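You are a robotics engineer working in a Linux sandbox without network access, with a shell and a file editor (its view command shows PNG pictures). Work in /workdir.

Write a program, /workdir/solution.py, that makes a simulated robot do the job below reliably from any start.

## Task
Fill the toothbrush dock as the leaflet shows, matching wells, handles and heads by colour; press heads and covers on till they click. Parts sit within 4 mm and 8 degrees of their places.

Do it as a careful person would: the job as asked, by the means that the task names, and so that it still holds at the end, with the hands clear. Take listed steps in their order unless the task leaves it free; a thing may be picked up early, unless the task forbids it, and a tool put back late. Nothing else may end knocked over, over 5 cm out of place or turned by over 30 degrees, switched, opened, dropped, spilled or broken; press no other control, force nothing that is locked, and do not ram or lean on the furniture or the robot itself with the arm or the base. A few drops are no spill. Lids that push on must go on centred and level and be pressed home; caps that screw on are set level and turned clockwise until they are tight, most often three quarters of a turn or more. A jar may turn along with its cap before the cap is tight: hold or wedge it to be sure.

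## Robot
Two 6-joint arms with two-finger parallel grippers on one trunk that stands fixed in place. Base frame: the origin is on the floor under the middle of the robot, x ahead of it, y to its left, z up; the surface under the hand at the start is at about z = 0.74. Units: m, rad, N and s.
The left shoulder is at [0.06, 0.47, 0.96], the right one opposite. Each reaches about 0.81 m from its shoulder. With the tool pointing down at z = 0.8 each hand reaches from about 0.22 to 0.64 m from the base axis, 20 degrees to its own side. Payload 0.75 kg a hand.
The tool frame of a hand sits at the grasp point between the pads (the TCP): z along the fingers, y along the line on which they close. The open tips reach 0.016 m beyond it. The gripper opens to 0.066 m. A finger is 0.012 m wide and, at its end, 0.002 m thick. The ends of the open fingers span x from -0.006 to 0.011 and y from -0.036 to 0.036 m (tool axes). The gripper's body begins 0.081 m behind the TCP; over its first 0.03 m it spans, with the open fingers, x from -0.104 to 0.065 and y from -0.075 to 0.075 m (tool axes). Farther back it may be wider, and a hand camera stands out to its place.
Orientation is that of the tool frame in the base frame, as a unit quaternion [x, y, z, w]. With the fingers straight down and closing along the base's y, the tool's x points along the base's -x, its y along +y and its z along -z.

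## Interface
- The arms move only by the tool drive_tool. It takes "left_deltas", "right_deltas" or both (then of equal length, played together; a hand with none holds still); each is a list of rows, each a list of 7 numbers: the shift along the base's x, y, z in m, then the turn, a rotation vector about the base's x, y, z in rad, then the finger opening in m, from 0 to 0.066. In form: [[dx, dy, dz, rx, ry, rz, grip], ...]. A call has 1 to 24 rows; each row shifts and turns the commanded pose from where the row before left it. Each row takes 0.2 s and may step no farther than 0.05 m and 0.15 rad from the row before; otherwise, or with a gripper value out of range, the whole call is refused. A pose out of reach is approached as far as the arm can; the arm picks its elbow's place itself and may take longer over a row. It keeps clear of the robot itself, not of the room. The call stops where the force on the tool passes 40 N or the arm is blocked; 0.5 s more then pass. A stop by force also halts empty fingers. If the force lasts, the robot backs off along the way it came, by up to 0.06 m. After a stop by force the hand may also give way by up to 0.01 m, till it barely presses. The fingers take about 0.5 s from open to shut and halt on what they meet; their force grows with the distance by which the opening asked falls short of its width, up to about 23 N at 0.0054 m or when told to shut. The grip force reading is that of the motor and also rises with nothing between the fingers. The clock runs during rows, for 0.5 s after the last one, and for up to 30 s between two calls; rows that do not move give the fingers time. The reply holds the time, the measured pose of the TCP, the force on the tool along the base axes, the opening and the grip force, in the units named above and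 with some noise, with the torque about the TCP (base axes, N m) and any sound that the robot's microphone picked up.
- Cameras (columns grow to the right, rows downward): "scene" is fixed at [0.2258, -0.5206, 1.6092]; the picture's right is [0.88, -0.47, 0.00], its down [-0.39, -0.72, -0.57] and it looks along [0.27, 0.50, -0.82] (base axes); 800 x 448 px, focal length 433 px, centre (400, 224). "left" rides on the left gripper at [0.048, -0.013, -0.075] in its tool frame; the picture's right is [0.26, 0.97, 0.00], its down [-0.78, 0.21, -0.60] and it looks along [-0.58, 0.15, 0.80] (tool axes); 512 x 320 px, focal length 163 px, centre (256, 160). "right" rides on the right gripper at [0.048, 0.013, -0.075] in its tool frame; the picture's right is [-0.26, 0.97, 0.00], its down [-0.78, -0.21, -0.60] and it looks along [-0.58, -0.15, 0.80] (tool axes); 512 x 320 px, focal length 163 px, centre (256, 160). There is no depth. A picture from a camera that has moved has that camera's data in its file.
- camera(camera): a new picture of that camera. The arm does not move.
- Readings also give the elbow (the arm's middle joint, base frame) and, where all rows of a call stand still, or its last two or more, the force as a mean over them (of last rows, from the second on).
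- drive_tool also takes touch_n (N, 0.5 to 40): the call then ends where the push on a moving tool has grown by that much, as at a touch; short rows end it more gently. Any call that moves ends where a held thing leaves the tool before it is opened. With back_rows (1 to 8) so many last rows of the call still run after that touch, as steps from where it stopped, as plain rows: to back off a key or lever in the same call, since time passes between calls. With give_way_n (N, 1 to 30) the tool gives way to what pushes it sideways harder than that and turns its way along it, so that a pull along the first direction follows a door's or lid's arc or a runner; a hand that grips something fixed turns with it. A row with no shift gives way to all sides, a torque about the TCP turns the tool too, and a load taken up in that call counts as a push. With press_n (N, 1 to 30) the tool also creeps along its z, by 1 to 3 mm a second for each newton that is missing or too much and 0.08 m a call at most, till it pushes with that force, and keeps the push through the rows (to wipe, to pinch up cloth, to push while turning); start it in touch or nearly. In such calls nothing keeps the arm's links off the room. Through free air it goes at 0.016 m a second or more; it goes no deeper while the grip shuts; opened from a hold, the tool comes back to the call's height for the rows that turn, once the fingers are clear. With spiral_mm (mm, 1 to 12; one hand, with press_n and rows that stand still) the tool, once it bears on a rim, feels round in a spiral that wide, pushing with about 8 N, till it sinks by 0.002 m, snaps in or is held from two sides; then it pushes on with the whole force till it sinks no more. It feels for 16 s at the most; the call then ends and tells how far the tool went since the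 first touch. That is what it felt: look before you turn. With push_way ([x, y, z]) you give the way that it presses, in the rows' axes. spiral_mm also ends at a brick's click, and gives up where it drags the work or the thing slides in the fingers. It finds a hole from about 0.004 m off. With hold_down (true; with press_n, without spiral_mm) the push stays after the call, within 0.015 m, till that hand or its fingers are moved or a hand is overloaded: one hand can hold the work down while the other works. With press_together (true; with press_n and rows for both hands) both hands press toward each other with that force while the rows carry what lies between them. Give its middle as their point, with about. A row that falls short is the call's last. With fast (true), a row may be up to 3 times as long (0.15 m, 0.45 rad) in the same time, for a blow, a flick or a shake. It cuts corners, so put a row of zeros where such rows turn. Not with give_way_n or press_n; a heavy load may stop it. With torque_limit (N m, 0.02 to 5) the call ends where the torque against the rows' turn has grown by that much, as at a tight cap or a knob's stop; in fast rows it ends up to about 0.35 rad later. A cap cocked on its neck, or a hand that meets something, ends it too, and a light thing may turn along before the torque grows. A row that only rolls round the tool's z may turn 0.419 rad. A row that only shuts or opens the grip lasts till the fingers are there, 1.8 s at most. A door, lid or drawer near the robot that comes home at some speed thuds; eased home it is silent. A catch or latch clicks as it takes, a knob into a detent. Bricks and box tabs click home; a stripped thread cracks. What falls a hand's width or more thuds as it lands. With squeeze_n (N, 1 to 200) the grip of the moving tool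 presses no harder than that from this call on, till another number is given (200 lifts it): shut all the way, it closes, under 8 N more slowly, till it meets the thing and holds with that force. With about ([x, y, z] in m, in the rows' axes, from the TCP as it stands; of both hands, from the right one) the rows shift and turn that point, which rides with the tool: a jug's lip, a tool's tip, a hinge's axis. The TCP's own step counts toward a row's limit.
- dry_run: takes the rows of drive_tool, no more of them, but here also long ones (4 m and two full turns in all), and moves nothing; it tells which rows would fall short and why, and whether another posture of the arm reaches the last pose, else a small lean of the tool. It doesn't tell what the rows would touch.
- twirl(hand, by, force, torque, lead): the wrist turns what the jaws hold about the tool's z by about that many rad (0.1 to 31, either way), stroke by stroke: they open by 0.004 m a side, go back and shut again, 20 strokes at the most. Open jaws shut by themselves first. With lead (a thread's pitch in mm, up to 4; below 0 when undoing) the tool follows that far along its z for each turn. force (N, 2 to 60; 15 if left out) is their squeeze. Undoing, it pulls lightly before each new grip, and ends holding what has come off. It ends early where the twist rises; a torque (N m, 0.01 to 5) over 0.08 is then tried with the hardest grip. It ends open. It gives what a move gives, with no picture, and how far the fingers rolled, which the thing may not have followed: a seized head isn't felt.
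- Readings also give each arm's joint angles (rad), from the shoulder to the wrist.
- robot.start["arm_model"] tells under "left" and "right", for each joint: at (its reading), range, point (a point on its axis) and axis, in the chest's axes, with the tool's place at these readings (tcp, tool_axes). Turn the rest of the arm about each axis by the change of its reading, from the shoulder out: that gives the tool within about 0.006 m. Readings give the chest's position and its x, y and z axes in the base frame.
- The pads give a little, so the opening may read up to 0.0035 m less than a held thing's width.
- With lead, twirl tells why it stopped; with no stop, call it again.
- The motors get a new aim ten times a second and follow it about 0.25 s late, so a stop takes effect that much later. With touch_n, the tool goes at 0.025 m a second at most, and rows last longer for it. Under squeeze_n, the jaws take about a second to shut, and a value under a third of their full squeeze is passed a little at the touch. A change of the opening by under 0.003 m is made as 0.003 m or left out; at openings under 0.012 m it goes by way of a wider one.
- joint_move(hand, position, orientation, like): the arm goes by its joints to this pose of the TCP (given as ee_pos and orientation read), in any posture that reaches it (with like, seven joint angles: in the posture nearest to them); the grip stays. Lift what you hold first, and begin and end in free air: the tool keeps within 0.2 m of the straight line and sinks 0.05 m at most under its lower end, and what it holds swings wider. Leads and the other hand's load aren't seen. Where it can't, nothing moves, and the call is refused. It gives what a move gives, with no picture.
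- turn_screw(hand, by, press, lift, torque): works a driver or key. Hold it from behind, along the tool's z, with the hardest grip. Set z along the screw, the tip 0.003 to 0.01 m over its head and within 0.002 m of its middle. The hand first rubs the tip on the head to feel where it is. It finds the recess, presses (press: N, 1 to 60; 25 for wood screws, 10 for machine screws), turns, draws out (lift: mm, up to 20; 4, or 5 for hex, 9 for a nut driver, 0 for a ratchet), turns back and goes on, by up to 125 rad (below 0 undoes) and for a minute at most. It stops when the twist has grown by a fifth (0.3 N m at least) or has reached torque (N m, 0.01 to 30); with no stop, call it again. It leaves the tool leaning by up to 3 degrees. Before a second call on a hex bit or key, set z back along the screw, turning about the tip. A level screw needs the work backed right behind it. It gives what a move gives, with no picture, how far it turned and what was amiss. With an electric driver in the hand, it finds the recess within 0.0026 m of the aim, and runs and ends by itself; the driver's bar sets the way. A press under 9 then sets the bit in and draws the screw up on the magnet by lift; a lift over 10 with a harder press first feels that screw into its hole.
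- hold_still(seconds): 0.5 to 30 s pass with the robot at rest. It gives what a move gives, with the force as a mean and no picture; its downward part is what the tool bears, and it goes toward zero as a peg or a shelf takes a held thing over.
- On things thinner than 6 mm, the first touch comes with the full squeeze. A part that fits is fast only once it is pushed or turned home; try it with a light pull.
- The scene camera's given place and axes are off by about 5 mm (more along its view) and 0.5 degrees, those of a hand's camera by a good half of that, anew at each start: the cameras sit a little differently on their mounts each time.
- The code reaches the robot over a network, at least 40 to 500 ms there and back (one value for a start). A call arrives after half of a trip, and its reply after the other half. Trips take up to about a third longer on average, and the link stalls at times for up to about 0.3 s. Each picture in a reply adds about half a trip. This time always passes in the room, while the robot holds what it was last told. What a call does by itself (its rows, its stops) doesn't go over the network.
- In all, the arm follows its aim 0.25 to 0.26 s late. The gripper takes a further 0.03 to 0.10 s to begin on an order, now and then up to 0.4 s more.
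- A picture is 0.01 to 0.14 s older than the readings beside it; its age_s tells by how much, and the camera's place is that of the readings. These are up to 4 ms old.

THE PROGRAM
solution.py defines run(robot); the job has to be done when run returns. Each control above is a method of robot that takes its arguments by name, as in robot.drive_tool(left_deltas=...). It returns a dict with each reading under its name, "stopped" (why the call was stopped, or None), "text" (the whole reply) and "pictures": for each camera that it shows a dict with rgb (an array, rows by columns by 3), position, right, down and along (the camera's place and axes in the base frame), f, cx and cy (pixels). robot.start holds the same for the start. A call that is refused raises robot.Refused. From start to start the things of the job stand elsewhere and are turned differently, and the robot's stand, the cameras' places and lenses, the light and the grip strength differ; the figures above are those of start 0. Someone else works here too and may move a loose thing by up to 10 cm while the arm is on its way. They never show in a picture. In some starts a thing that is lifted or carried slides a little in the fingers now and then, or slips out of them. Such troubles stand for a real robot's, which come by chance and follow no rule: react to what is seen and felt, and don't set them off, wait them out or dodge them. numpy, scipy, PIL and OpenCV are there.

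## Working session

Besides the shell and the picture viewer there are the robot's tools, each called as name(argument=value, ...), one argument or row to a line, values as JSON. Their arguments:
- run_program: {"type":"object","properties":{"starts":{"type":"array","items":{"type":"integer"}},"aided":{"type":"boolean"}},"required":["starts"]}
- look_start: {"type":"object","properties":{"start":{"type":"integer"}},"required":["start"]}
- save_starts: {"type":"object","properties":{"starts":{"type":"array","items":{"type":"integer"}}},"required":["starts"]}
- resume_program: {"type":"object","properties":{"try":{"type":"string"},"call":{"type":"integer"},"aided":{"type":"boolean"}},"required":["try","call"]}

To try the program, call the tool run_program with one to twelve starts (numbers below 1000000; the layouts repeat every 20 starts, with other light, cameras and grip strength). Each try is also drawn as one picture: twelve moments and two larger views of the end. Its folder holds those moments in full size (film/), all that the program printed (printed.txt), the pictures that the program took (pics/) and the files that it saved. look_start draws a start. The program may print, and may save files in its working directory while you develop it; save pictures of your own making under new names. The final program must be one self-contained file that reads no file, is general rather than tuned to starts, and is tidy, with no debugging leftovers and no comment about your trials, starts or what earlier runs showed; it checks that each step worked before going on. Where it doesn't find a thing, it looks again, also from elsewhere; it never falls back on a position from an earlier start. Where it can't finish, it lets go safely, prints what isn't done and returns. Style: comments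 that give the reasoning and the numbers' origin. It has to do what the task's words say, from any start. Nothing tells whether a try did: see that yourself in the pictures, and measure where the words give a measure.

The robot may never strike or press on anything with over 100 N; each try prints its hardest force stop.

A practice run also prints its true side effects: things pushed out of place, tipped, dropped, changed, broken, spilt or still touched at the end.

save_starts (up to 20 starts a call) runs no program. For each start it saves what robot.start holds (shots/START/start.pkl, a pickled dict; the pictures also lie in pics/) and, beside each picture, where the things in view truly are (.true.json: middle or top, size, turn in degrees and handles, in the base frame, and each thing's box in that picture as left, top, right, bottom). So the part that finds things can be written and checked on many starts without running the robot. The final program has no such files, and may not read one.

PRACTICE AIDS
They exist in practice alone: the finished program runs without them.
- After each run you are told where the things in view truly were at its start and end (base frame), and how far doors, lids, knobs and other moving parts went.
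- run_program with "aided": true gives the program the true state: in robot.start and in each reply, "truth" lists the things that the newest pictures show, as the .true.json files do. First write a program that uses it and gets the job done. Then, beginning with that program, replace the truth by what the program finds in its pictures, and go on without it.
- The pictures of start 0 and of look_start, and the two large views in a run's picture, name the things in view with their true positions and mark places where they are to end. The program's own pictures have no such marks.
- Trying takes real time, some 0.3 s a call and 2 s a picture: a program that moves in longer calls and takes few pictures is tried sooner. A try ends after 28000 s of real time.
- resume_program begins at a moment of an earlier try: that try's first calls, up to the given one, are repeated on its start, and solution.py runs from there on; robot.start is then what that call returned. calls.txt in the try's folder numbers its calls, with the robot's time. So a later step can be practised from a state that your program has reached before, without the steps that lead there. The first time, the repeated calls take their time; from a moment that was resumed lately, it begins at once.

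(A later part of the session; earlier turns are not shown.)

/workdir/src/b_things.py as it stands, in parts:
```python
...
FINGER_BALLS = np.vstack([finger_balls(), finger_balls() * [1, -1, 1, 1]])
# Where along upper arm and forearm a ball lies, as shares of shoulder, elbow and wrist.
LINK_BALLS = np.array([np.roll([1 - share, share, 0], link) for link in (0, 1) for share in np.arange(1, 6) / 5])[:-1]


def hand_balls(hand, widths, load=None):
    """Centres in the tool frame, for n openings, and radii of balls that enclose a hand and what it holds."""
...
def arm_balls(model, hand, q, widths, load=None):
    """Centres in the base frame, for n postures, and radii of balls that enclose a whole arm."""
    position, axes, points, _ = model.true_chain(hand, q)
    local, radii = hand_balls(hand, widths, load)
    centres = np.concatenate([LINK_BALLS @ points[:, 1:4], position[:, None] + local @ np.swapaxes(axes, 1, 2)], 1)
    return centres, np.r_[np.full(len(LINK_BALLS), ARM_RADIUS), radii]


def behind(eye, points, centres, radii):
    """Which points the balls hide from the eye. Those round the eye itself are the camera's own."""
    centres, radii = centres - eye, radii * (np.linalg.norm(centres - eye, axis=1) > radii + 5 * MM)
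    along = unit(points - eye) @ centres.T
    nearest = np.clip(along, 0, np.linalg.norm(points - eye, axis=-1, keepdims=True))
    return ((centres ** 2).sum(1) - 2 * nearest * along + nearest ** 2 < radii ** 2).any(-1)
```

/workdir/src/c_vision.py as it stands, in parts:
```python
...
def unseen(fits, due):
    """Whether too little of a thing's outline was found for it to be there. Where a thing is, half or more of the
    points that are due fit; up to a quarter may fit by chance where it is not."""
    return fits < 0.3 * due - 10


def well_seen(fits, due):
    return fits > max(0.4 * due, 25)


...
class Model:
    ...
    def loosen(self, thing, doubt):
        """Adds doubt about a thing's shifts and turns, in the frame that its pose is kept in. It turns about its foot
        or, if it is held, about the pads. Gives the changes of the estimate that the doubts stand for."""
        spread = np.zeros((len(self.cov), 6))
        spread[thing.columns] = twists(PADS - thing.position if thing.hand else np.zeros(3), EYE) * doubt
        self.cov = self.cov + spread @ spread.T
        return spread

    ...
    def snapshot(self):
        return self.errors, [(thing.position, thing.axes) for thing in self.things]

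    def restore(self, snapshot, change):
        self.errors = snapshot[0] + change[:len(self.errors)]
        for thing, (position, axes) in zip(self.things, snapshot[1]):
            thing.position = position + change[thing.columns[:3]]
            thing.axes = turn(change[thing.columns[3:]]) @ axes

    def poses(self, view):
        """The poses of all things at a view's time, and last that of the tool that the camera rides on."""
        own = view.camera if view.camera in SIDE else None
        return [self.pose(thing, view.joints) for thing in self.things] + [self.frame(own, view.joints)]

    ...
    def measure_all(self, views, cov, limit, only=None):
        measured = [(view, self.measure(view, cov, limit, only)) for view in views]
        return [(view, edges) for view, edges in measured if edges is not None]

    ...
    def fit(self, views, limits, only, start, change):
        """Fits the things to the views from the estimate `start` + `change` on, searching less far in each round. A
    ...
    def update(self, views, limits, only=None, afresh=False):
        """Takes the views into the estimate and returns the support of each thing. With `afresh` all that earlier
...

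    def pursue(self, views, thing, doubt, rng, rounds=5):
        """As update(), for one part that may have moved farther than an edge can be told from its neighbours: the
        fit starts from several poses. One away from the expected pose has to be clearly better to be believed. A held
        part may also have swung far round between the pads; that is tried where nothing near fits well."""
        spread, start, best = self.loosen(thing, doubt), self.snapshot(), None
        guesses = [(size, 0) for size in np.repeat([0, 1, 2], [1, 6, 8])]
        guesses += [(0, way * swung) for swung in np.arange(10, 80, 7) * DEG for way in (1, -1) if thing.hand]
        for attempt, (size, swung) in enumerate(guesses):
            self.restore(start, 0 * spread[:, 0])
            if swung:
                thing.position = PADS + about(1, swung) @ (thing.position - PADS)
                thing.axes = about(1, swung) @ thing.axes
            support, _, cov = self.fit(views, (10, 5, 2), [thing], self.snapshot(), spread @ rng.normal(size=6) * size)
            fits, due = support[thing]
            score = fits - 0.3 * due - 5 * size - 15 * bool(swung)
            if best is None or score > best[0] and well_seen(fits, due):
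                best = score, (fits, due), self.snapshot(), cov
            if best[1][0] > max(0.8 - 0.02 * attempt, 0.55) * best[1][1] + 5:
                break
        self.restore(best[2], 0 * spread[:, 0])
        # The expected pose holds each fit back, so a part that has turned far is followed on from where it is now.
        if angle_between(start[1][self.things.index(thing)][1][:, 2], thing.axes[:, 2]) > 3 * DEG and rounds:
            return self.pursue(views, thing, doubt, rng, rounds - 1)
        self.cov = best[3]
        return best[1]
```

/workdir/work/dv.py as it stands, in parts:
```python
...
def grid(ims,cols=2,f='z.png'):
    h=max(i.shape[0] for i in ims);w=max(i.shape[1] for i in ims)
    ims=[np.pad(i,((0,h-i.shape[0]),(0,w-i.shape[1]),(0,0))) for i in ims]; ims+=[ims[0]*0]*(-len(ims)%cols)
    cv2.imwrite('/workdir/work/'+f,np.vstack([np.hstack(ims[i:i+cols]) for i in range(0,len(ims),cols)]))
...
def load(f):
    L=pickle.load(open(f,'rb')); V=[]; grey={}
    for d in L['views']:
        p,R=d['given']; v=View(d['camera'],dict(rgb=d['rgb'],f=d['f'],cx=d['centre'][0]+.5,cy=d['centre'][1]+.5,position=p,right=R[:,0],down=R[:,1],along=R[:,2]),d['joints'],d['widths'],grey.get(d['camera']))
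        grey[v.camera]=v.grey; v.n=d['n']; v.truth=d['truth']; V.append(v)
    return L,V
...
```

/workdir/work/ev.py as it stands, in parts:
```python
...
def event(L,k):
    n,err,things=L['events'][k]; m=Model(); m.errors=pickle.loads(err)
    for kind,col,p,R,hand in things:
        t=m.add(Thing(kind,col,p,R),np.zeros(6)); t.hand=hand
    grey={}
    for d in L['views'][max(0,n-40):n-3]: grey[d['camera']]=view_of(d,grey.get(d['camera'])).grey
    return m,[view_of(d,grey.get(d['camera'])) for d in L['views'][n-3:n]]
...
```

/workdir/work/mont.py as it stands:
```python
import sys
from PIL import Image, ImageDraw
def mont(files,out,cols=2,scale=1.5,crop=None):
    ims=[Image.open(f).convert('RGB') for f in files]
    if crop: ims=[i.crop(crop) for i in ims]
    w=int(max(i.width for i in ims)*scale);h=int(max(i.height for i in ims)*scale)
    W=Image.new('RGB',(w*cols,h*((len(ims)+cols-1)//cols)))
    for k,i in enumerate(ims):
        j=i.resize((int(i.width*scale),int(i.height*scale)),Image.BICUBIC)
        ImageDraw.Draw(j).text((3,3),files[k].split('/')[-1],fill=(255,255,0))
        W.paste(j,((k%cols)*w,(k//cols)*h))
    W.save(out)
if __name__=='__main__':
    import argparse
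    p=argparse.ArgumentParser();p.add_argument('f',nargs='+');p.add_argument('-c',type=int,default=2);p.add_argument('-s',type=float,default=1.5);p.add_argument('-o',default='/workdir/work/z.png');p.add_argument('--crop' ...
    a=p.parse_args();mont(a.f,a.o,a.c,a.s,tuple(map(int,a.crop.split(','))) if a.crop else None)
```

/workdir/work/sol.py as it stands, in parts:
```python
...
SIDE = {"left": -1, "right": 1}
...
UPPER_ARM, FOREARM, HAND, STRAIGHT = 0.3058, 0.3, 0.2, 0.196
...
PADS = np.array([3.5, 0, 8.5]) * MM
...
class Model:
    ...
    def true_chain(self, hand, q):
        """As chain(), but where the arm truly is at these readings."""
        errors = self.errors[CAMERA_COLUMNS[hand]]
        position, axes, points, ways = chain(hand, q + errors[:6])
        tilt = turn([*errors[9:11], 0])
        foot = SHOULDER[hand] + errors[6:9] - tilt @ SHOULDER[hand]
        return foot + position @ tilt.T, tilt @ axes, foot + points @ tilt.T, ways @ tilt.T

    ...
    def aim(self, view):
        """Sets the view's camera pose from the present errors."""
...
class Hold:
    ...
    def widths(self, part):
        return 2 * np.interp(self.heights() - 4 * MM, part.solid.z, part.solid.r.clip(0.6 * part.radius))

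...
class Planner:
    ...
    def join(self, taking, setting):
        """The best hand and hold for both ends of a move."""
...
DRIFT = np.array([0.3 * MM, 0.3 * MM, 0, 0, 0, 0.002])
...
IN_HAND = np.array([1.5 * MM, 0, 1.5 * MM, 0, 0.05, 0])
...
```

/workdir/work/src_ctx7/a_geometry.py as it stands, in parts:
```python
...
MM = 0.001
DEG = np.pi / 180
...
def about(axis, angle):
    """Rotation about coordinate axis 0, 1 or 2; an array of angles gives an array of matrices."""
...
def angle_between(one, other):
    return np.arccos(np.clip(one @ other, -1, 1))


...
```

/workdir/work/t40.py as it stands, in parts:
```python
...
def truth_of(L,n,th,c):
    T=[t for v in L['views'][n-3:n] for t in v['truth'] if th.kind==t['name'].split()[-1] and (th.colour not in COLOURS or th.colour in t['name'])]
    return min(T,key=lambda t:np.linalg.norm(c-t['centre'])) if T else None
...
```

View /workdir/work/z.png

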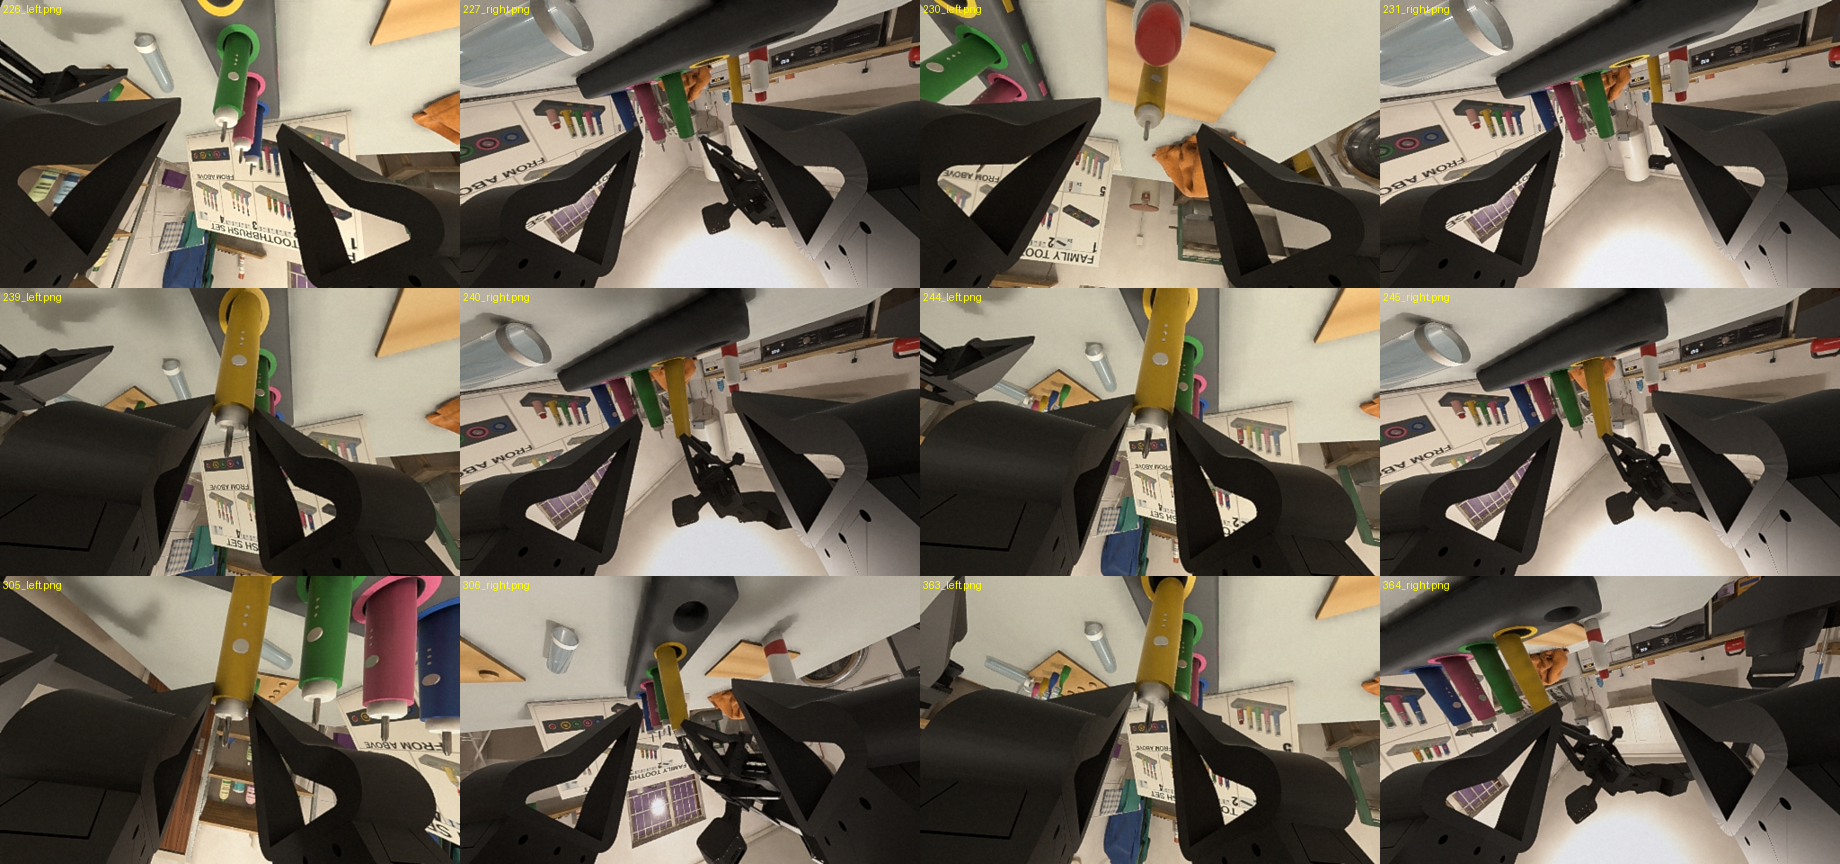

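```bash
cd /workdir; cp -r src work/src_ctx8; python3 - <<'E'
import re
p='src/c_vision.py'; s=open(p).read()
i=s.index('    def pursue(')
s=s[:i]+'''    def slides(self, views, thing):
        """The shifts along its own axis, three at most, at which a part's outline fits about as well as where it is, or
        better. Its flanks fit anywhere along it, so no fit would follow a slide of more than some 3 mm by itself."""
        position, shifts, scores = thing.position, np.arange(-44, 45, 2) * MM, []
        for shift in shifts:
            thing.position = position + shift * thing.axes[:, 2]
            scores.append(merit(*self.support(self.measure_all(views, 0 * self.cov, 2, [thing]))[thing]))
        thing.position, least = position, np.interp(0, shifts, scores) - 5
        peaks = np.maximum(ndimage.maximum_filter1d(scores, 3), least) == scores
        return [shifts[i] for i in np.argsort(scores)[::-1] if peaks[i] and abs(shifts[i]) > 3 * MM][:3]

    def pursue(self, views, thing, doubt, rng, rounds=5):
        """As update(), for one part that may have moved farther than an edge can be told from its neighbours: the
        fit starts from several poses. One away from the expected pose has to be clearly better to be believed. A held
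        part may also have swung far round between the pads, which is tried where nothing near fits well, or slid."""
        spread, start, trials = self.loosen(thing, doubt), self.snapshot(), []
        position, axes = thing.position, thing.axes

        def attempt(pose, size, handicap):
            self.restore(start, 0 * spread[:, 0])
            thing.position, thing.axes = pose
            support, _, cov = self.fit(views, (10, 5, 2), [thing], self.snapshot(), spread @ rng.normal(size=6) * size)
            if not trials or well_seen(*support[thing]):
                trials.append((merit(*support[thing]) - handicap, support[thing], self.snapshot(), cov))
            _, best, estimate, cov = max(trials, key=lambda trial: trial[0])
            self.restore(estimate, 0 * spread[:, 0])
            return best, cov

        guesses = [((position, axes), size, 5 * size) for size in np.repeat([0, 1, 2], [1, 6, 8])]
        guesses += [((PADS + swung @ (position - PADS), swung @ axes), 0, 15) for angle in range(10, 80, 7)
                    for swung in about(1, np.array([angle, -angle]) * DEG) if thing.hand]
        for count, guess in enumerate(guesses):
            (fits, due), cov = attempt(*guess)
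            if fits > max(0.8 - 0.02 * count, 0.55) * due + 5:
                break
        if thing.hand:
            for pose in [(thing.position + way * thing.axes[:, 2], thing.axes) for way in self.slides(views, thing)]:
                (fits, due), cov = attempt(pose, 0, 8)
        # The expected pose holds each fit back, so a part that has moved far is followed on from where it is now.
        slid = abs((thing.position - position) @ axes[:, 2])
        if rounds and (angle_between(axes[:, 2], thing.axes[:, 2]) > 3 * DEG or slid > 4 * MM):
            return self.pursue(views, thing, doubt, rng, rounds - 1)
        self.cov = cov
        return fits, due
'''
s=s.replace('''def well_seen(fits, due):''','''def merit(fits, due):
    """How many more points fit than would by chance."""
    return fits - 0.3 * due


def well_seen(fits, due):''')
s=s.replace('    return fits < 0.3 * due - 10\n','    return merit(fits, due) < -10\n')
open(p,'w').write(s)
E
head -30 src/a_geometry.py; grep -n "0.3 \* due\|0\.3 \*" src/*.py; sed -n 30,155p src/a_geometry.py
```

```text
"""Fill the toothbrush dock: handles, then heads, then covers, then the pump.

The arms' readings are off by millimetres and degrees, so nothing is placed by them alone. One Kalman filter holds the
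errors of both arms and all cameras together with the pose of every thing, and each picture refines it by the outlines
that it shows. Each part is looked at again before it is taken, before it is set in, and after it is let go.
Lengths are in m and angles in rad, unless a table says mm or degrees.
"""
import collections
import contextlib
import functools
import itertools

import cv2
import numpy as np
from scipy import linalg, ndimage, spatial
from scipy.sparse import csgraph
from scipy.spatial.transform import Rotation

MM = 0.001
DEG = np.pi / 180
TABLE = 0.74
EYE = np.eye(3)
UP = EYE[2]
dbg = say = lambda *a: None  #dev


class Trouble(Exception):
    """A step did not work out; whoever catches this looks again and plans anew."""


src/c_vision.py:109:        score = ((here >= before) & (here > after)) * evidence[:, 1:-1] * here ** 0.3 * near
src/c_vision.py:139:    return fits - 0.3 * due
src/d_search.py:201:            if fits > max(0.3 * due, 15) and (best is None or fits > best[0]):
src/f_planning.py:216:            + 0.5 * strain(q) + 0.3 * np.abs(q - now).max(1))
src/g_job.py:21:DRIFT = np.array([0.3 * MM, 0.3 * MM, 0, 0, 0, 0.002])
src/g_job.py:222:                gone = thing is not dock and not thing.hand and (thing.lost or fits < 0.3 * due + 5)

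# ---------------------------------------------------------------- geometry

def turn(vector):
    return Rotation.from_rotvec(vector).as_matrix()


def turn_vector(matrix):
    return Rotation.from_matrix(matrix).as_rotvec()


def about(axis, angle):
    """Rotation about coordinate axis 0, 1 or 2; an array of angles gives an array of matrices."""
    cos, sin = np.cos(angle), np.sin(angle)
    i, j = (axis + 1) % 3, (axis + 2) % 3
    matrix = np.zeros(np.shape(angle) + (3, 3))
    matrix[..., axis, axis] = 1
    matrix[..., i, i] = matrix[..., j, j] = cos
    matrix[..., j, i], matrix[..., i, j] = sin, -sin
    return matrix


def unit(vector):
    return vector / (np.linalg.norm(vector, axis=-1, keepdims=True) + 1e-12)


def swing(start, end):
    """The shortest rotation that takes one direction to another."""
    normal = np.cross(start, end)
    return turn(unit(normal) * np.arctan2(np.linalg.norm(normal), start @ end))


def frame_along(axis):
    """Some axes whose z is this one."""
    return about(2, np.arctan2(axis[..., 1], axis[..., 0])) @ about(1, np.arccos(np.clip(axis[..., 2], -1, 1)))


def angle_between(one, other):
    return np.arccos(np.clip(one @ other, -1, 1))


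def twists(point, axes):
    """6 x 6: the motions (speed at the base origin, spin) of shifts along three axes and of turns about them."""
    return np.block([[axes, np.cross(point, axes.T).T], [np.zeros((3, 3)), axes]])


# ---------------------------------------------------------------- kinematics

# The arm as robot.start["arm_model"] describes it: waist, shoulder, elbow and a spherical wrist. The right arm mirrors
# the left. The elbow reads STRAIGHT when it is stretched. The model's third joint never moves and is left out.
SIDE = {"left": -1, "right": 1}
OTHER = {"left": "right", "right": "left"}
SHOULDER = {hand: np.array([0.06, -0.47 * side, 0.96]) for hand, side in SIDE.items()}
UPPER_ARM, FOREARM, HAND, STRAIGHT = 0.3058, 0.3, 0.2, 0.196
JOINT_LOW = np.array([-3.054, -1.815, 0.035, -3.054, -1.833, -3.054])
JOINT_HIGH = np.array([3.054, 1.222, 3.107, 3.054, 2.199, 3.054])
FLANGE = about(1, np.pi / 2)
OPEN = 0.066


def chain(hand, q):
    """Tool position and axes, and a point on and the direction of each joint's axis; q may hold many postures."""
    side, q = SIDE[hand], np.moveaxis(q, -1, 0)
    waist = about(2, side * q[0])
    elbow = SHOULDER[hand] + UPPER_ARM * (waist @ about(1, q[1] + STRAIGHT - np.pi / 2))[..., 0]
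    fore = waist @ about(1, q[1] + q[2] - np.pi / 2)
    wrist = elbow + FOREARM * fore[..., 0]
    palm = fore @ about(0, side * q[3]) @ about(1, q[4])
    axes = palm @ about(0, side * q[5]) @ FLANGE
    shoulder = np.broadcast_to(SHOULDER[hand], elbow.shape)
    points = np.stack([shoulder, shoulder, elbow, wrist, wrist, wrist], -2)
    ways = np.stack([side * waist[..., 2], waist[..., 1], waist[..., 1], side * fore[..., 0], palm[..., 1],
                     side * palm[..., 0]], -2)
    return wrist + HAND * axes[..., 2], axes, points, ways


def jacobian(hand, q):
    """6 x 6: how the tool shifts and turns with each joint."""
    position, _, points, ways = chain(hand, q)
    return np.vstack([np.cross(ways, position - points).T, ways.T])


def solve_joints(hand, position, axes, like=None):
    """Elbow-up joint angles for one pose or many; NaN where out of reach. Of the wrist's two postures it takes the
    one nearer to `like`, or else the one with less roll of the forearm."""
    side = SIDE[hand]
    reach = position - HAND * axes[..., 2] - SHOULDER[hand]
    cos = ((reach ** 2).sum(-1) - UPPER_ARM ** 2 - FOREARM ** 2) / (2 * UPPER_ARM * FOREARM)
    bend = np.arccos(np.where(np.abs(cos) < 1, cos, np.nan))
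    rise = (np.arctan2(reach[..., 2], np.hypot(reach[..., 0], reach[..., 1]))
            + np.arctan2(FOREARM * np.sin(bend), UPPER_ARM + FOREARM * np.cos(bend)))
    heading = np.arctan2(reach[..., 1], reach[..., 0])
    rest = np.swapaxes(about(2, heading) @ about(1, bend - rise), -1, -2) @ axes @ FLANGE.T
    q = np.stack([side * heading, np.pi / 2 - STRAIGHT - rise, bend + STRAIGHT,
                  side * np.arctan2(rest[..., 1, 0], -rest[..., 2, 0]), np.arccos(np.clip(rest[..., 0, 0], -1, 1)),
                  side * np.arctan2(rest[..., 0, 1], rest[..., 0, 2])], -1)
    flipped = q * [1, 1, 1, 1, -1, 1] - np.sign(q) * [0, 0, 0, np.pi, 0, np.pi]
    like = np.zeros(6) if like is None else like
    cost = [np.abs(option - like)[..., 3::2] @ [[4], [1]] for option in (q, flipped)]
    return np.where(cost[0] <= cost[1], q, flipped)


def refine_joints(hand, q, position, axes, doubt):
    """The joint readings are coarse (0.8 mm at the tool), so they are fitted to a finer reading of the tool's pose.
    `doubt` is that of the joints, the position and the axes."""
    guess = q
    for _ in range(2):
        at, turned = chain(hand, q)[:2]
        scale = np.repeat(doubt[1:], 3)
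        rows = np.vstack([jacobian(hand, q) / scale[:, None], np.eye(6) / doubt[0]])
        miss = np.r_[np.r_[position - at, turn_vector(axes @ turned.T)] / scale, (guess - q) / doubt[0]]
        q = q + np.linalg.lstsq(rows, miss, rcond=None)[0]
    return q


def tool_axes(heading, tilt):
    """Fingers tilted from straight down toward a heading, closing level, with the camera on the lower side."""
    return about(2, heading) @ about(1, np.pi - tilt)


def camera_mount(hand):
    """Place and axes (right, down, along) of a hand's camera in its tool frame: the task's figures, to more digits."""
    side = SIDE[hand]
    along = unit(np.array([-0.5771, -0.1529 * side, 0.8022]))
    right = unit(np.cross(UP, along)) * -1
    return np.array([0.0484, 0.013 * side, -0.0748]), np.stack([right, np.cross(along, right), along], 1)
```

```bash
cd /workdir; python3 - <<'E'
p='src/b_things.py'; s=open(p).read()
s=s.replace('''# Where along upper arm and forearm a ball lies, as shares of shoulder, elbow and wrist.
LINK_BALLS = np.array([np.roll([1 - share, share, 0], link) for link in (0, 1) for share in np.arange(1, 6) / 5])[:-1]
''','''# Where along the arm a ball lies, as shares of the shoulder, the upper arm's corner, the elbow and the wrist.
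LINK_BALLS = np.array([np.roll([1 - step / count, step / count, 0, 0], link)
                       for link, count in enumerate((6, 2, 6)) for step in range(1, count + 1)])[:-1]
''')
s=s.replace('''    position, axes, points, _ = model.true_chain(hand, q)
    local, radii = hand_balls(hand, widths, load)
    centres = np.concatenate([LINK_BALLS @ points[:, 1:4], position[:, None] + local @ np.swapaxes(axes, 1, 2)], 1)
''','''    position, axes, points, ways = model.true_chain(hand, q)
    local, radii = hand_balls(hand, widths, load)
    # The upper arm is an L, whose corner lies 6 cm behind the elbow.
    corner = points[:, 2] + STRAIGHT * np.cross(points[:, 2] - points[:, 1], ways[:, 1])
    links = LINK_BALLS @ np.stack([points[:, 1], corner, points[:, 2], points[:, 3]], 1)
    centres = np.concatenate([links, position[:, None] + local @ np.swapaxes(axes, 1, 2)], 1)
''')
open(p,'w').write(s)
E
python3 build.py; cd work; cat > t72.py <<'E'
"""t72.py RUN:EVENT...: arm balls over the scene view"""
from ev import *
ims=[]
for a in sys.argv[1:]:
    run,k=a.split(':'); L=pickle.load(open(f'../runs/{run}/log.pkl','rb'))
    m,V=event(L,int(k)); v=V[2]; m.aim(v); im=np.ascontiguousarray(v.rgb[:,:,::-1]).copy()
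    yy,xx=np.mgrid[:448,:800]; pts=v.position+3*np.c_[(np.c_[xx.ravel(),yy.ravel()]-v.centre)/v.focal,np.ones(xx.size)]@v.axes.T
    hid=np.zeros(len(pts),bool)
    for h in SIDE:
        c,r=arm_balls(m,h,v.joints[h][None],v.widths[h]); hid|=behind(v.position,pts,c[0],r)
    cs,_=cv2.findContours(hid.reshape(448,800).astype(np.uint8),cv2.RETR_LIST,cv2.CHAIN_APPROX_NONE); cv2.drawContours(im,cs,-1,(0,255,255),1); ims.append(im)
grid(ims,2)
E
python3 t72.py 028_start402:1 028_start301:3 028_start707:20 028_start1025:30
```

```text
(no output)
```

View /workdir/work/z.png

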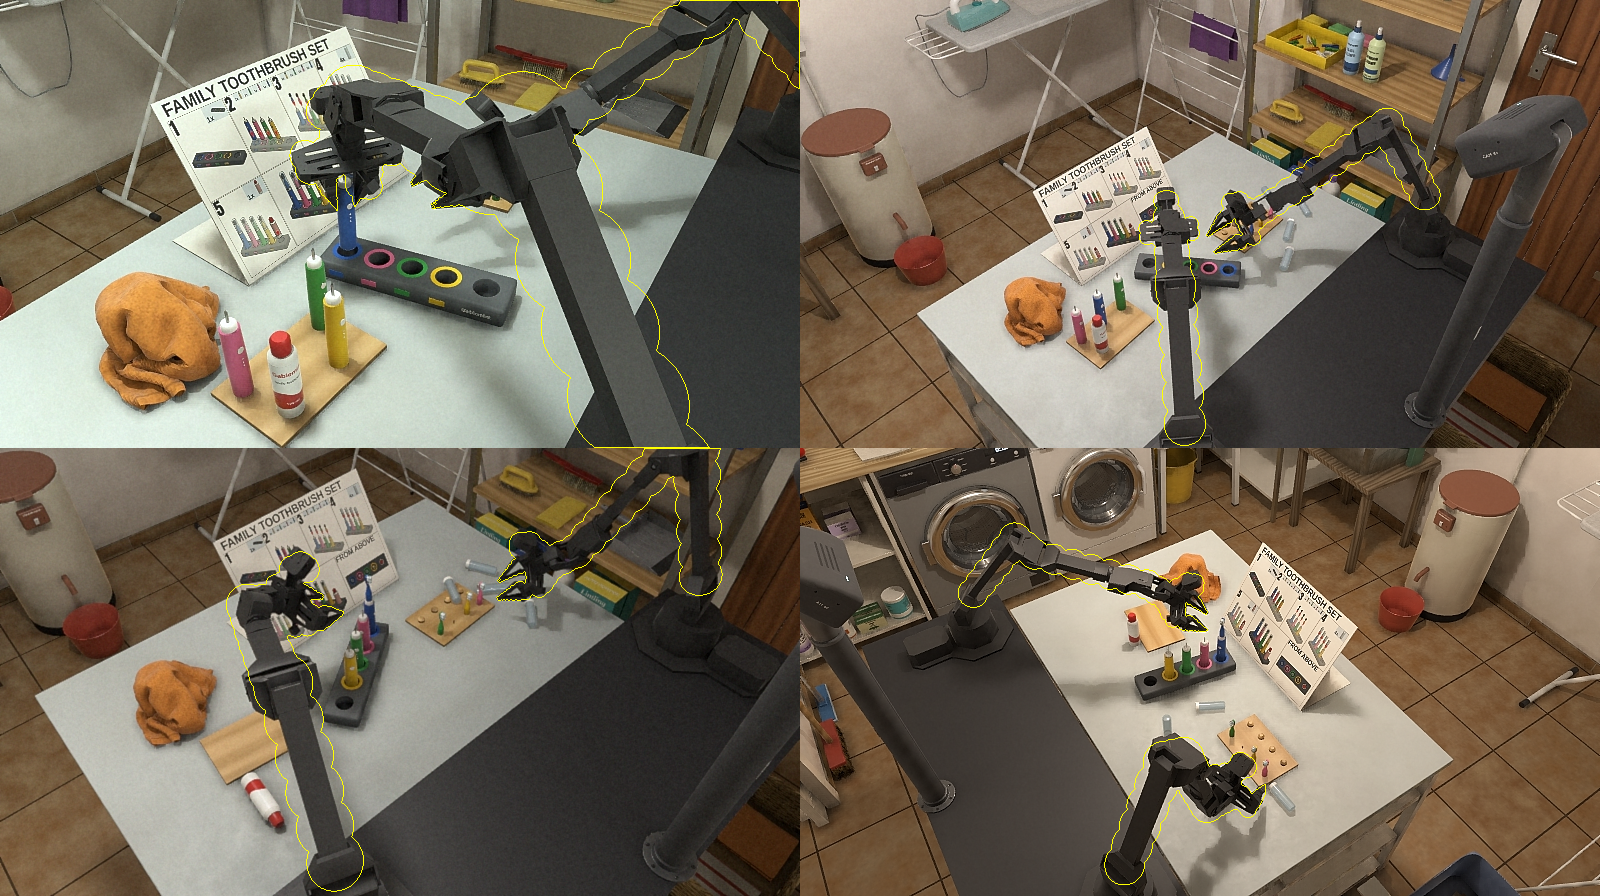

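```bash
cd /workdir/work; cat > t73.py <<'E'
"""t73.py RUN STRIDE 'slides' [events]: replay in-hand looks with the prior slid (mm) and swung a little"""
from t40 import *
L=pickle.load(open(f'../runs/{sys.argv[1]}/log.pkl','rb')); rng=np.random.default_rng(0)
ks=list(map(int,sys.argv[4:])) or [k for k,e in enumerate(L['events']) if any(t[4] for t in e[2])][::int(sys.argv[2])]
for k in ks:
  out=[]; T=0
  for sl in eval(sys.argv[3]):
    m,V=event(L,k); m.cov[:40,:40]*=0.03**2
    held=[t for t in m.things if t.hand][0]
    for t in m.things: m.loosen(t,DRIFT)
    R=about(1,rng.normal()*3*DEG*(sl!=0)); held.position=PADS+R@(held.position-PADS+sl*MM*held.axes[:,2]); held.axes=R@held.axes
    m.loosen(held,[0,.3*MM,0,.01,0,.01])
    m.update(V,(10,5,2),only=[t for t in m.things if t is not held]); t0=time.time()
    s=m.pursue(V,held,IN_HAND,rng); T+=time.time()-t0
    p,R,_=m.pose(held,V[0].joints); c=p+R[:,2]*held.length/2; t=truth_of(L,L['events'][k][0],held,c)
    out.append('%3d%% %s'%(100*s[0]/max(s[1],1),'%5.1f'%((c-t['centre'])[2]*1e3) if t else '  ?  '))
  print('%3d %-14s'%(k,held),' | '.join(out),' %.1fs'%(T/len(out)),flush=True)
E
(python3 t73.py 028_start301 1 '[0]' 1 2 3 4 5 6 7 8 9 10 14 16; python3 t73.py 028_start707 3 '[0,6,11,20,31,-9]') > o1.txt & python3 t73.py 028_start1025 3 '[0,6,11,20,31,-9]' > o2.txt; wait; cat o1.txt o2.txt
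```

```text
Still running in the background as job /tmp/bash_jobs.1000/109b05cf51ab (pid 8916).
```

```bash
cd /workdir/work; cat o1.txt o2.txt; uptime
```

```text
  1 yellow handle   67%   0.5  9.6s
  2 yellow handle   67%   0.4  11.0s
  3 yellow handle   67%   0.2  28.8s
  4 yellow handle   68%   0.4  30.6s
  5 yellow handle   65%  -0.2  36.4s
  6 yellow handle   68%  -0.1  30.0s
  7 yellow handle   66%   0.5  33.1s
  8 yellow handle   70%  -0.2  28.3s
  9 yellow handle   66%  -0.1  24.7s
 10 yellow handle   67%  -0.6  28.5s
 14 yellow handle   69%   0.1  34.2s
 16 yellow handle   68%  -0.1  42.9s
  1 blue handle     73%   0.1 |  74%   0.1 |  72%   0.1 |  74%   0.0 |  72%   0.1 |  72%   0.2  17.8s
  2 blue handle     83%   0.0 |  81%   5.0 |  85%   0.3 |  85%  -0.0 |  85%   0.1 |  85%   0.3  9.0s
  7 pink handle     71%   0.2 |  63%   5.5 |  69%   0.4 |  71%   0.3 |  70%   0.2 |  74%   0.3  20.2s
 14 yellow handle   80%   0.6 |  81%   0.6 |  80%   0.6 |  81%   0.6 |  81%   0.6 |  81%   0.6  9.4s
 21 cover           82%  -0.7 |  78%  -0.7 |  79%  -0.7 |  79%  -0.7 |  79%  -0.7 |  81%  -0.7  21.1s
 28 blue head       97%  -0.1 |  97%  -0.1 |  97%  -0.1 |  97%  -0.1 |  97%  -0.1 |  97%  -0.1  21.0s
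 06:10:01 up  9:13,  0 users,  load average: 4.15, 3.52, 2.14
```

```bash
kill -- -$(cat /tmp/bash_jobs.1000/109b05cf51ab/pid); cd /workdir/work; export OMP_NUM_THREADS=1 OPENBLAS_NUM_THREADS=1; python3 t73.py 028_start301 1 '[0]' 1 3 9; cat > t74.py <<'E'
import cProfile,pstats,sys
sys.argv=['x','028_start301','1','[0]','1','3']
cProfile.run(open('t73.py').read(),'prof'); pstats.Stats('prof').sort_stats('cumtime').print_stats(28)
E
python3 t74.py | cut -c1-130 | tail -34
```

```text
  1 yellow handle   67%   0.5  1.7s
  3 yellow handle   67%   0.2  6.6s
  9 yellow handle   66%  -0.1  6.7s
   Ordered by: cumulative time
   List reduced from 2473 to 28 due to restriction <28>

   ncalls  tottime  percall  cumtime  percall filename:lineno(function)
    438/1    0.004    0.000   15.729   15.729 {built-in method builtins.exec}
      3/2    0.001    0.000   14.003    7.002 /workdir/work/sol.py:774(pursue)
      367    0.003    0.000   11.602    0.032 /workdir/work/sol.py:689(measure_all)
     1101    0.147    0.000   11.599    0.011 /workdir/work/sol.py:679(measure)
       58    0.012    0.000   10.882    0.188 /workdir/work/sol.py:725(fit)
       56    0.004    0.000    9.924    0.177 /workdir/work/sol.py:781(attempt)
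     1101    0.134    0.000    8.221    0.007 /workdir/work/sol.py:649(expect)
     2709    0.029    0.000    5.320    0.002 /workdir/work/sol.py:619(poses)
     1608    0.156    0.000    4.783    0.003 /workdir/work/sol.py:624(linearise)
    43346    0.281    0.000    4.653    0.000 /workdir/work/sol.py:584(pose)
    54798    0.190    0.000    4.370    0.000 /workdir/work/sol.py:71(twists)
        3    0.007    0.002    4.078    1.359 /workdir/work/sol.py:763(slides)
     1101    0.153    0.000    3.617    0.003 /workdir/work/sol.py:639(hidden)
      464    0.082    0.000    3.222    0.007 /workdir/work/sol.py:714(solve)
      866    0.162    0.000    2.841    0.003 /workdir/work/sol.py:693(weigh)
    14313    1.626    0.000    2.310    0.000 /workdir/work/sol.py:240(hides)
    48770    0.046    0.000    2.251    0.000 /workdir/work/sol.py:581(frame)
     7351    0.082    0.000    2.144    0.000 /workdir/work/sol.py:573(tool)
    10417    0.047    0.000    1.542    0.000 /workdir/work/sol.py:201(outline)
     9553    0.190    0.000    1.393    0.000 /workdir/work/sol.py:558(true_chain)
     2715    0.044    0.000    1.279    0.000 /workdir/work/sol.py:590(aim)
     9553    0.321    0.000    1.060    0.000 /workdir/work/sol.py:90(chain)
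```

```bash
cd /workdir; cat src/d_search.py | sed -n 95,297p
```

```text
    # The dock's grey body runs on for 100 mm beyond the rings at the pump's end, and for 35 mm at the other.
    centre = dock.position + dock.axes[:, 0] * WELLS[:4].mean()
    beyond = np.array([[along, across, 0] for along in (135, 150, 165) for across in (-28, 28)]) * MM @ dock.axes.T
    longer = 0
    for view in views:
        model.aim(view)
        grey = LOOKS["grey"](*tones(rectify(view, view.image, height)))
        longer += sample(grey, (centre + beyond)[:, :2]).sum() - sample(grey, (centre - beyond)[:, :2]).sum()
    if longer < 0:
        model.remove(dock)
        dock = Thing("dock", dock.colour[::-1], 2 * centre - dock.position, dock.axes @ about(2, np.pi))
        model.add(dock, DOCK_DOUBT)
    model.update(views, (10, 6, 3, 2))
    return dock


# Heights at which the table is sliced, up to the top of a covered brush in the dock.
SLICE = 6 * MM
LEVELS = TABLE + SLICE * np.arange(0.5, 30)
SPACE = np.float32([np.dstack([CELLS, np.full(GRID, height)]) for height in LEVELS])
# What each part shows along its axis: (look, heights in mm).
MARKS = {"handle": [("own", (8, 24, 40, 56, 72, 88, 104))], "head": [("own", (3, 9, 15, 21, 27, 33))],
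         "cover": [("clear", (14, 23, 32, 41, 50, 59, 69, 79)), ("bright", (4,))],
         "pump": [("red", (25, 33, 110, 120)), ("white", (60, 80))]}
LYING_DOUBT = np.r_[[5 * MM] * 3, [0.08] * 3]
STANDING_DOUBT = np.r_[5 * MM, 5 * MM, 0.7 * MM, 0.01, 0.01, 0]


def ground(model, point):
    """The height of what a part stands on at this place."""
    for thing in model.things:
        if thing.kind in BOXES and (np.abs((point - thing.position) @ thing.axes)[:2] < thing.solid.half[:2]).all():
            return TABLE + BOXES[thing.kind][2] - WELL_DEPTH * (thing.kind == "dock")
    return TABLE


def free_depths(model):
    """How far ahead the table is free in its middle and at its sides. The leaflet and other things stand behind the
    work, and no nearer than 0.67 and 0.61 m."""
    x, y, _ = np.concatenate([[[0.67, 0, 0], [0.61, 1, 0]]] + [thing.position + thing.solid.corners @ thing.axes.T
                                                               for thing in model.things if not thing.hand]).T
    return x[np.abs(y) < 0.27].max(), x[np.abs(y) > 0.27].max()


def cell_of(points):
    return np.roll((points - SPACE[0, 0, 0]) / [CELL, CELL, SLICE], 1, -1)


def silhouettes(model, view, things):
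    mask = np.zeros(view.rgb.shape[:2], np.uint8)
    for thing in things:
        position, axes, _ = model.pose(thing, view.joints)
        pixels, seen = view.project(position + thing.solid.corners @ axes.T, border=-2000)
        if seen.any():
            cv2.fillConvexPoly(mask, cv2.convexHull(pixels[seen].round().astype(np.int32)), 1)
    return mask


class Search:
    """Finds things in a set of views. A point in space belongs to a thing if all the views that show it see the thing's
    look there. Pixels of the robot and of things already known have no vote; near pixels count for more."""

    def __init__(self, model, views):
        self.model, self.views, self.rng = model, views, np.random.default_rng(0)
        self.shades = [tones(view.image) for view in views]
        self.weights = []
        for view, shades in zip(views, self.shades):
            model.aim(view)
            pixels = np.moveaxis(np.indices(view.rgb.shape[:2])[::-1], 0, -1)
            rays = unit(np.dstack([(pixels - view.centre) / view.focal, np.ones(view.rgb.shape[:2])]) @ view.axes.T)
            pixel_size = (view.position[2] - TABLE) / np.maximum(-rays[..., 2], 0.2) / view.focal
            robot = cv2.dilate(LOOKS["black"](*shades), np.ones((3, 3)))
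            self.weights.append(((1 - robot) * np.minimum(2 * MM / pixel_size, 1) ** 2).astype(np.float32))

    def match(self, look, view, shades):
        match = LOOKS[look](*shades)
        if look == "clear":
            boards = silhouettes(self.model, view, [thing for thing in self.model.things if thing.kind == "board"])
            on_wood = cv2.erode(boards, np.ones((3, 3))) > 0
            match = np.where(on_wood, step(0.33 - np.abs(shades[1] - shades[0]), 0.04), match)
        return match

    def votes(self, look, levels=LEVELS):
        """The share of views that see this look, for each cell at each level."""
        total = np.zeros((len(levels), *GRID, 2), np.float32)
        for view, shades, weight in zip(self.views, self.shades, self.weights):
            self.model.aim(view)
            known = silhouettes(self.model, view, [thing for thing in self.model.things if thing.kind != "board"])
            weight = weight * (cv2.dilate(known, np.ones((3, 3))) == 0)
            both = np.dstack([weight * self.match(look, view, shades), weight]).astype(np.float32)
            for layer, height in zip(total, levels):
                layer += rectify(view, both, height)
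        return total[..., 0] / (total[..., 1] + 0.5)

    def confirm(self, options, doubt):
        """Fits each guess to the outlines, and keeps the one with most support if that is enough."""
        model, best = self.model, None
        cov, before = model.cov.copy(), model.snapshot()
        points = options[0].position + options[0].solid.corners @ options[0].axes.T
        worth = [weight[tuple(pixels[seen].astype(int).T[::-1])].sum()
                 for view, weight in zip(self.views, self.weights) for pixels, seen in [view.project(points)]]
        views = [self.views[index] for index in np.argsort(worth)[-8:]]
        for thing in options:
            model.add(thing, doubt)
            fits, due = model.update(views, (6, 3, 2), only=[thing])[thing]
            dbg('   ', thing, thing.position * 1e3, thing.axes[:, 2], fits, due)  #dev
            if fits > max(0.3 * due, 15) and (best is None or fits > best[0]):
                best = fits, thing, model.snapshot(), model.cov.copy()
            model.remove(thing)
            model.restore(before, np.zeros(len(cov)))
            model.cov = cov.copy()
        if best:
            model.add(best[1], doubt)
            model.cov = best[3]
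            model.restore(best[2], np.zeros(len(model.cov)))

    def follow_dock(self, dock, load):
        """Finds the known dock at a new place by the colours round its wells, and moves what it holds along."""
        radius = CELL * np.hypot(*(np.indices((23, 23)) - 11))
        band, beyond = (np.abs(radius - middle * MM) < 3 * MM for middle in (20, 30))
        things, self.model.things = self.model.things, []
        votes = [self.votes(colour, [TABLE + BOXES["dock"][2]])[0] for colour in dock.colour]
        self.model.things = things
        rings = [cv2.filter2D(grid, -1, band / band.sum() - beyond / beyond.sum()) for grid in votes]
        (strength, middle), axes = max(
            ((peak(sum(shifted_grid(ring, well * axes[:2, 0]) for ring, well in zip(rings, WELLS))), axes)
             for axes in about(2, np.arange(0, 360, 2) * DEG)), key=lambda guess: guess[0][0])
        dbg('dock again', strength, middle)  #dev
        if strength < 0.8:
            raise Trouble("the dock is not in sight")
        origin, turned = dock.position, axes @ dock.axes.T
        for thing in [dock, *load]:
            thing.position, thing.axes = [*middle, TABLE] + turned @ (thing.position - origin), turned @ thing.axes
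            self.model.loosen(thing, [5 * MM, 5 * MM, 0, 0, 0, 0.03])

    def find_boards(self):
        wood = self.votes("wood", [TABLE + BOXES["board"][2]])[0]
        offsets, guesses = CELL * np.moveaxis(np.indices((91, 91)) - 45, 0, -1), []
        for heading in np.arange(0, 180, 4) * DEG:
            beyond = (np.abs(offsets @ about(2, heading)[:2, :2]) - np.array(BOXES["board"][:2]) / 2).max(2)
            inside, border = beyond < 0, np.abs(beyond - 10 * MM) < 6 * MM
            guesses.append((cv2.filter2D(wood, -1, inside / inside.sum() - border / border.sum()), heading))
        for _ in range(2 - sum(thing.kind == "board" for thing in self.model.things)):
            free = np.ones(GRID)
            for thing in self.model.things:
                free *= thing.kind != "board" or np.linalg.norm(CELLS - thing.position[:2], axis=2) > 0.15
            (score, middle), heading = max(((peak(grid * free), heading) for grid, heading in guesses),
                                           key=lambda guess: guess[0][0])
            dbg('board', score)  #dev
            if score < 0.3 or not self.confirm([Thing("board", None, [*middle, TABLE], about(2, heading))],
                                               [8 * MM, 8 * MM, 0, 0, 0, 0.06]):
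                return

    def guess(self, shape, marks):
        """Lays a part's marks through the strongest votes in all directions, then improves the best ones at random.
        Gives the strength, foot and direction of the best."""
        def score(feet, ways):
            values = [ndimage.map_coordinates(grid, cell_of(feet[:, None] + heights[:, None] * ways[:, None]).T,
                                              order=1) for grid, heights in marks]
            lowest = np.minimum(feet[:, 2], feet[:, 2] + shape.length * ways[:, 2])
            sunk = np.maximum(TABLE + shape.radius * np.hypot(*ways[:, :2].T) - lowest - 4 * MM, 0)
            return np.sqrt(np.concatenate(values)).mean(0) ** 2 + 0.05 * (ways[:, 2] > 0.99) - 20 * sunk

        grid, heights = marks[0]
        seeds = np.nonzero(grid == ndimage.maximum_filter(grid, (3, 5, 5)))
        seeds = SPACE[seeds][np.argsort(-grid[seeds])[:16]]
        ways = unit(np.vstack([UP, self.rng.normal(size=(400, 3)) * [1, 1, 0.4]]))
        feet = (seeds[:, None, None] - heights[:, None, None] * ways).reshape(-1, 3)
        ways = np.tile(ways, (len(seeds) * len(heights), 1))
        for spread in np.array([4, 3, 2, 2, 1, 0]) * MM:
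            best = np.argsort(-score(feet, ways))[:10].repeat(60)
            tops = feet[best] + shape.length * ways[best] + self.rng.normal(size=(600, 3)) * spread
            feet = feet[best] + self.rng.normal(size=(600, 3)) * spread
            ways = unit(tops - feet)
        return score(feet[:1], ways[:1])[0], feet[0], ways[0]

    def find_part(self, kind, colour):
        shape = Thing(kind, colour, np.zeros(3), EYE)
        blur = 0.4 * shape.radius / np.array([SLICE, CELL, CELL])
        # The leaflet's drawings, which begin 3 cm over the table, would pass for parts.
        x, y, z = np.moveaxis(SPACE, -1, 0)
        real = (x < free_depths(self.model)[0]) | (np.abs(y) > 0.33) | (z < TABLE + 0.03)
        marks = [(ndimage.gaussian_filter(real * self.votes(colour if look == "own" else look), blur, mode="constant"),
                  np.array(heights) * MM) for look, heights in MARKS[kind]]
        grid, heights = marks[0]
        for _ in range(3):
            strength, foot, way = self.guess(shape, marks)
            dbg(shape, 'strength %.2f' % strength, foot * 1e3, way)  #dev
            if strength < 0.2:
                break
            # The votes may mistake one end for the other; the outlines decide. What is nearly upright stands.
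            ends = [(foot, way), (foot + (heights[0] + heights[-1]) * way, -way)]
            if abs(way[2]) > 0.93:
                middle = foot + heights.mean() * way
                ends = [(np.r_[middle[:2], ground(self.model, middle)], UP)]
            found = self.confirm([Thing(kind, colour, foot, frame_along(way)) for foot, way in ends],
                                 LYING_DOUBT if len(ends) > 1 else STANDING_DOUBT)
            if found:
                return found
            along = np.clip((SPACE - foot) @ way, 0, shape.length)
            grid *= np.linalg.norm(SPACE - foot - along[..., None] * way, axis=3) > shape.radius
        return None
```

View /workdir/runs/027_start707/film.png

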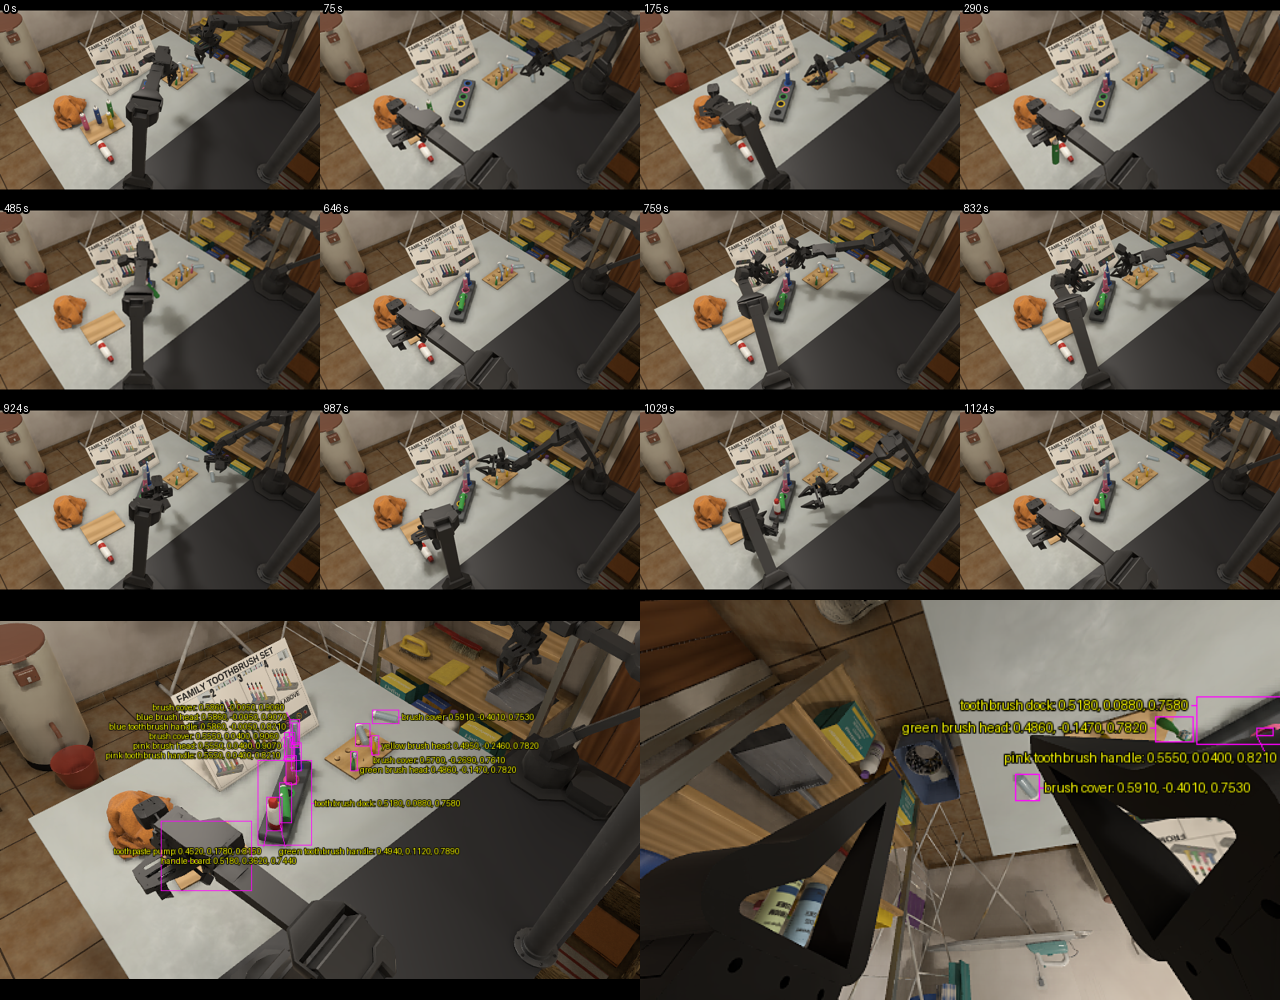

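```bash
cd /workdir/runs/027_start707/pics; ls *scene.png | tr '\n' ' '; ls | wc -l
```

```text
000_scene.png 007_scene.png 057_scene.png 070_scene.png 075_scene.png 086_scene.png 091_scene.png 101_scene.png 108_scene.png 122_scene.png 126_scene.png 136_scene.png 142_scene.png 185_scene.png 191_scene.png 233_scene.png 238_scene.png 284_scene.png 322_scene.png 363_scene.png 378_scene.png 383_scene.png 397_scene.png 402_scene.png 413_scene.png 418_scene.png 431_scene.png 436_scene.png 446_scene.png 452_scene.png 459_scene.png 476_scene.png 480_scene.png 491_scene.png 495_scene.png 510_scene.png 515_scene.png 526_scene.png 531_scene.png 543_scene.png 548_scene.png 428
```

```bash
cd /workdir/runs/027_start707/pics; python3 /workdir/work/mont.py 136_scene.png 142_scene.png 185_scene.png 191_scene.png 233_scene.png 238_scene.png 284_scene.png 322_scene.png 363_scene.png -c 3 -s 1.3 --crop 80,100,560,420
```

```text
(no output)
```

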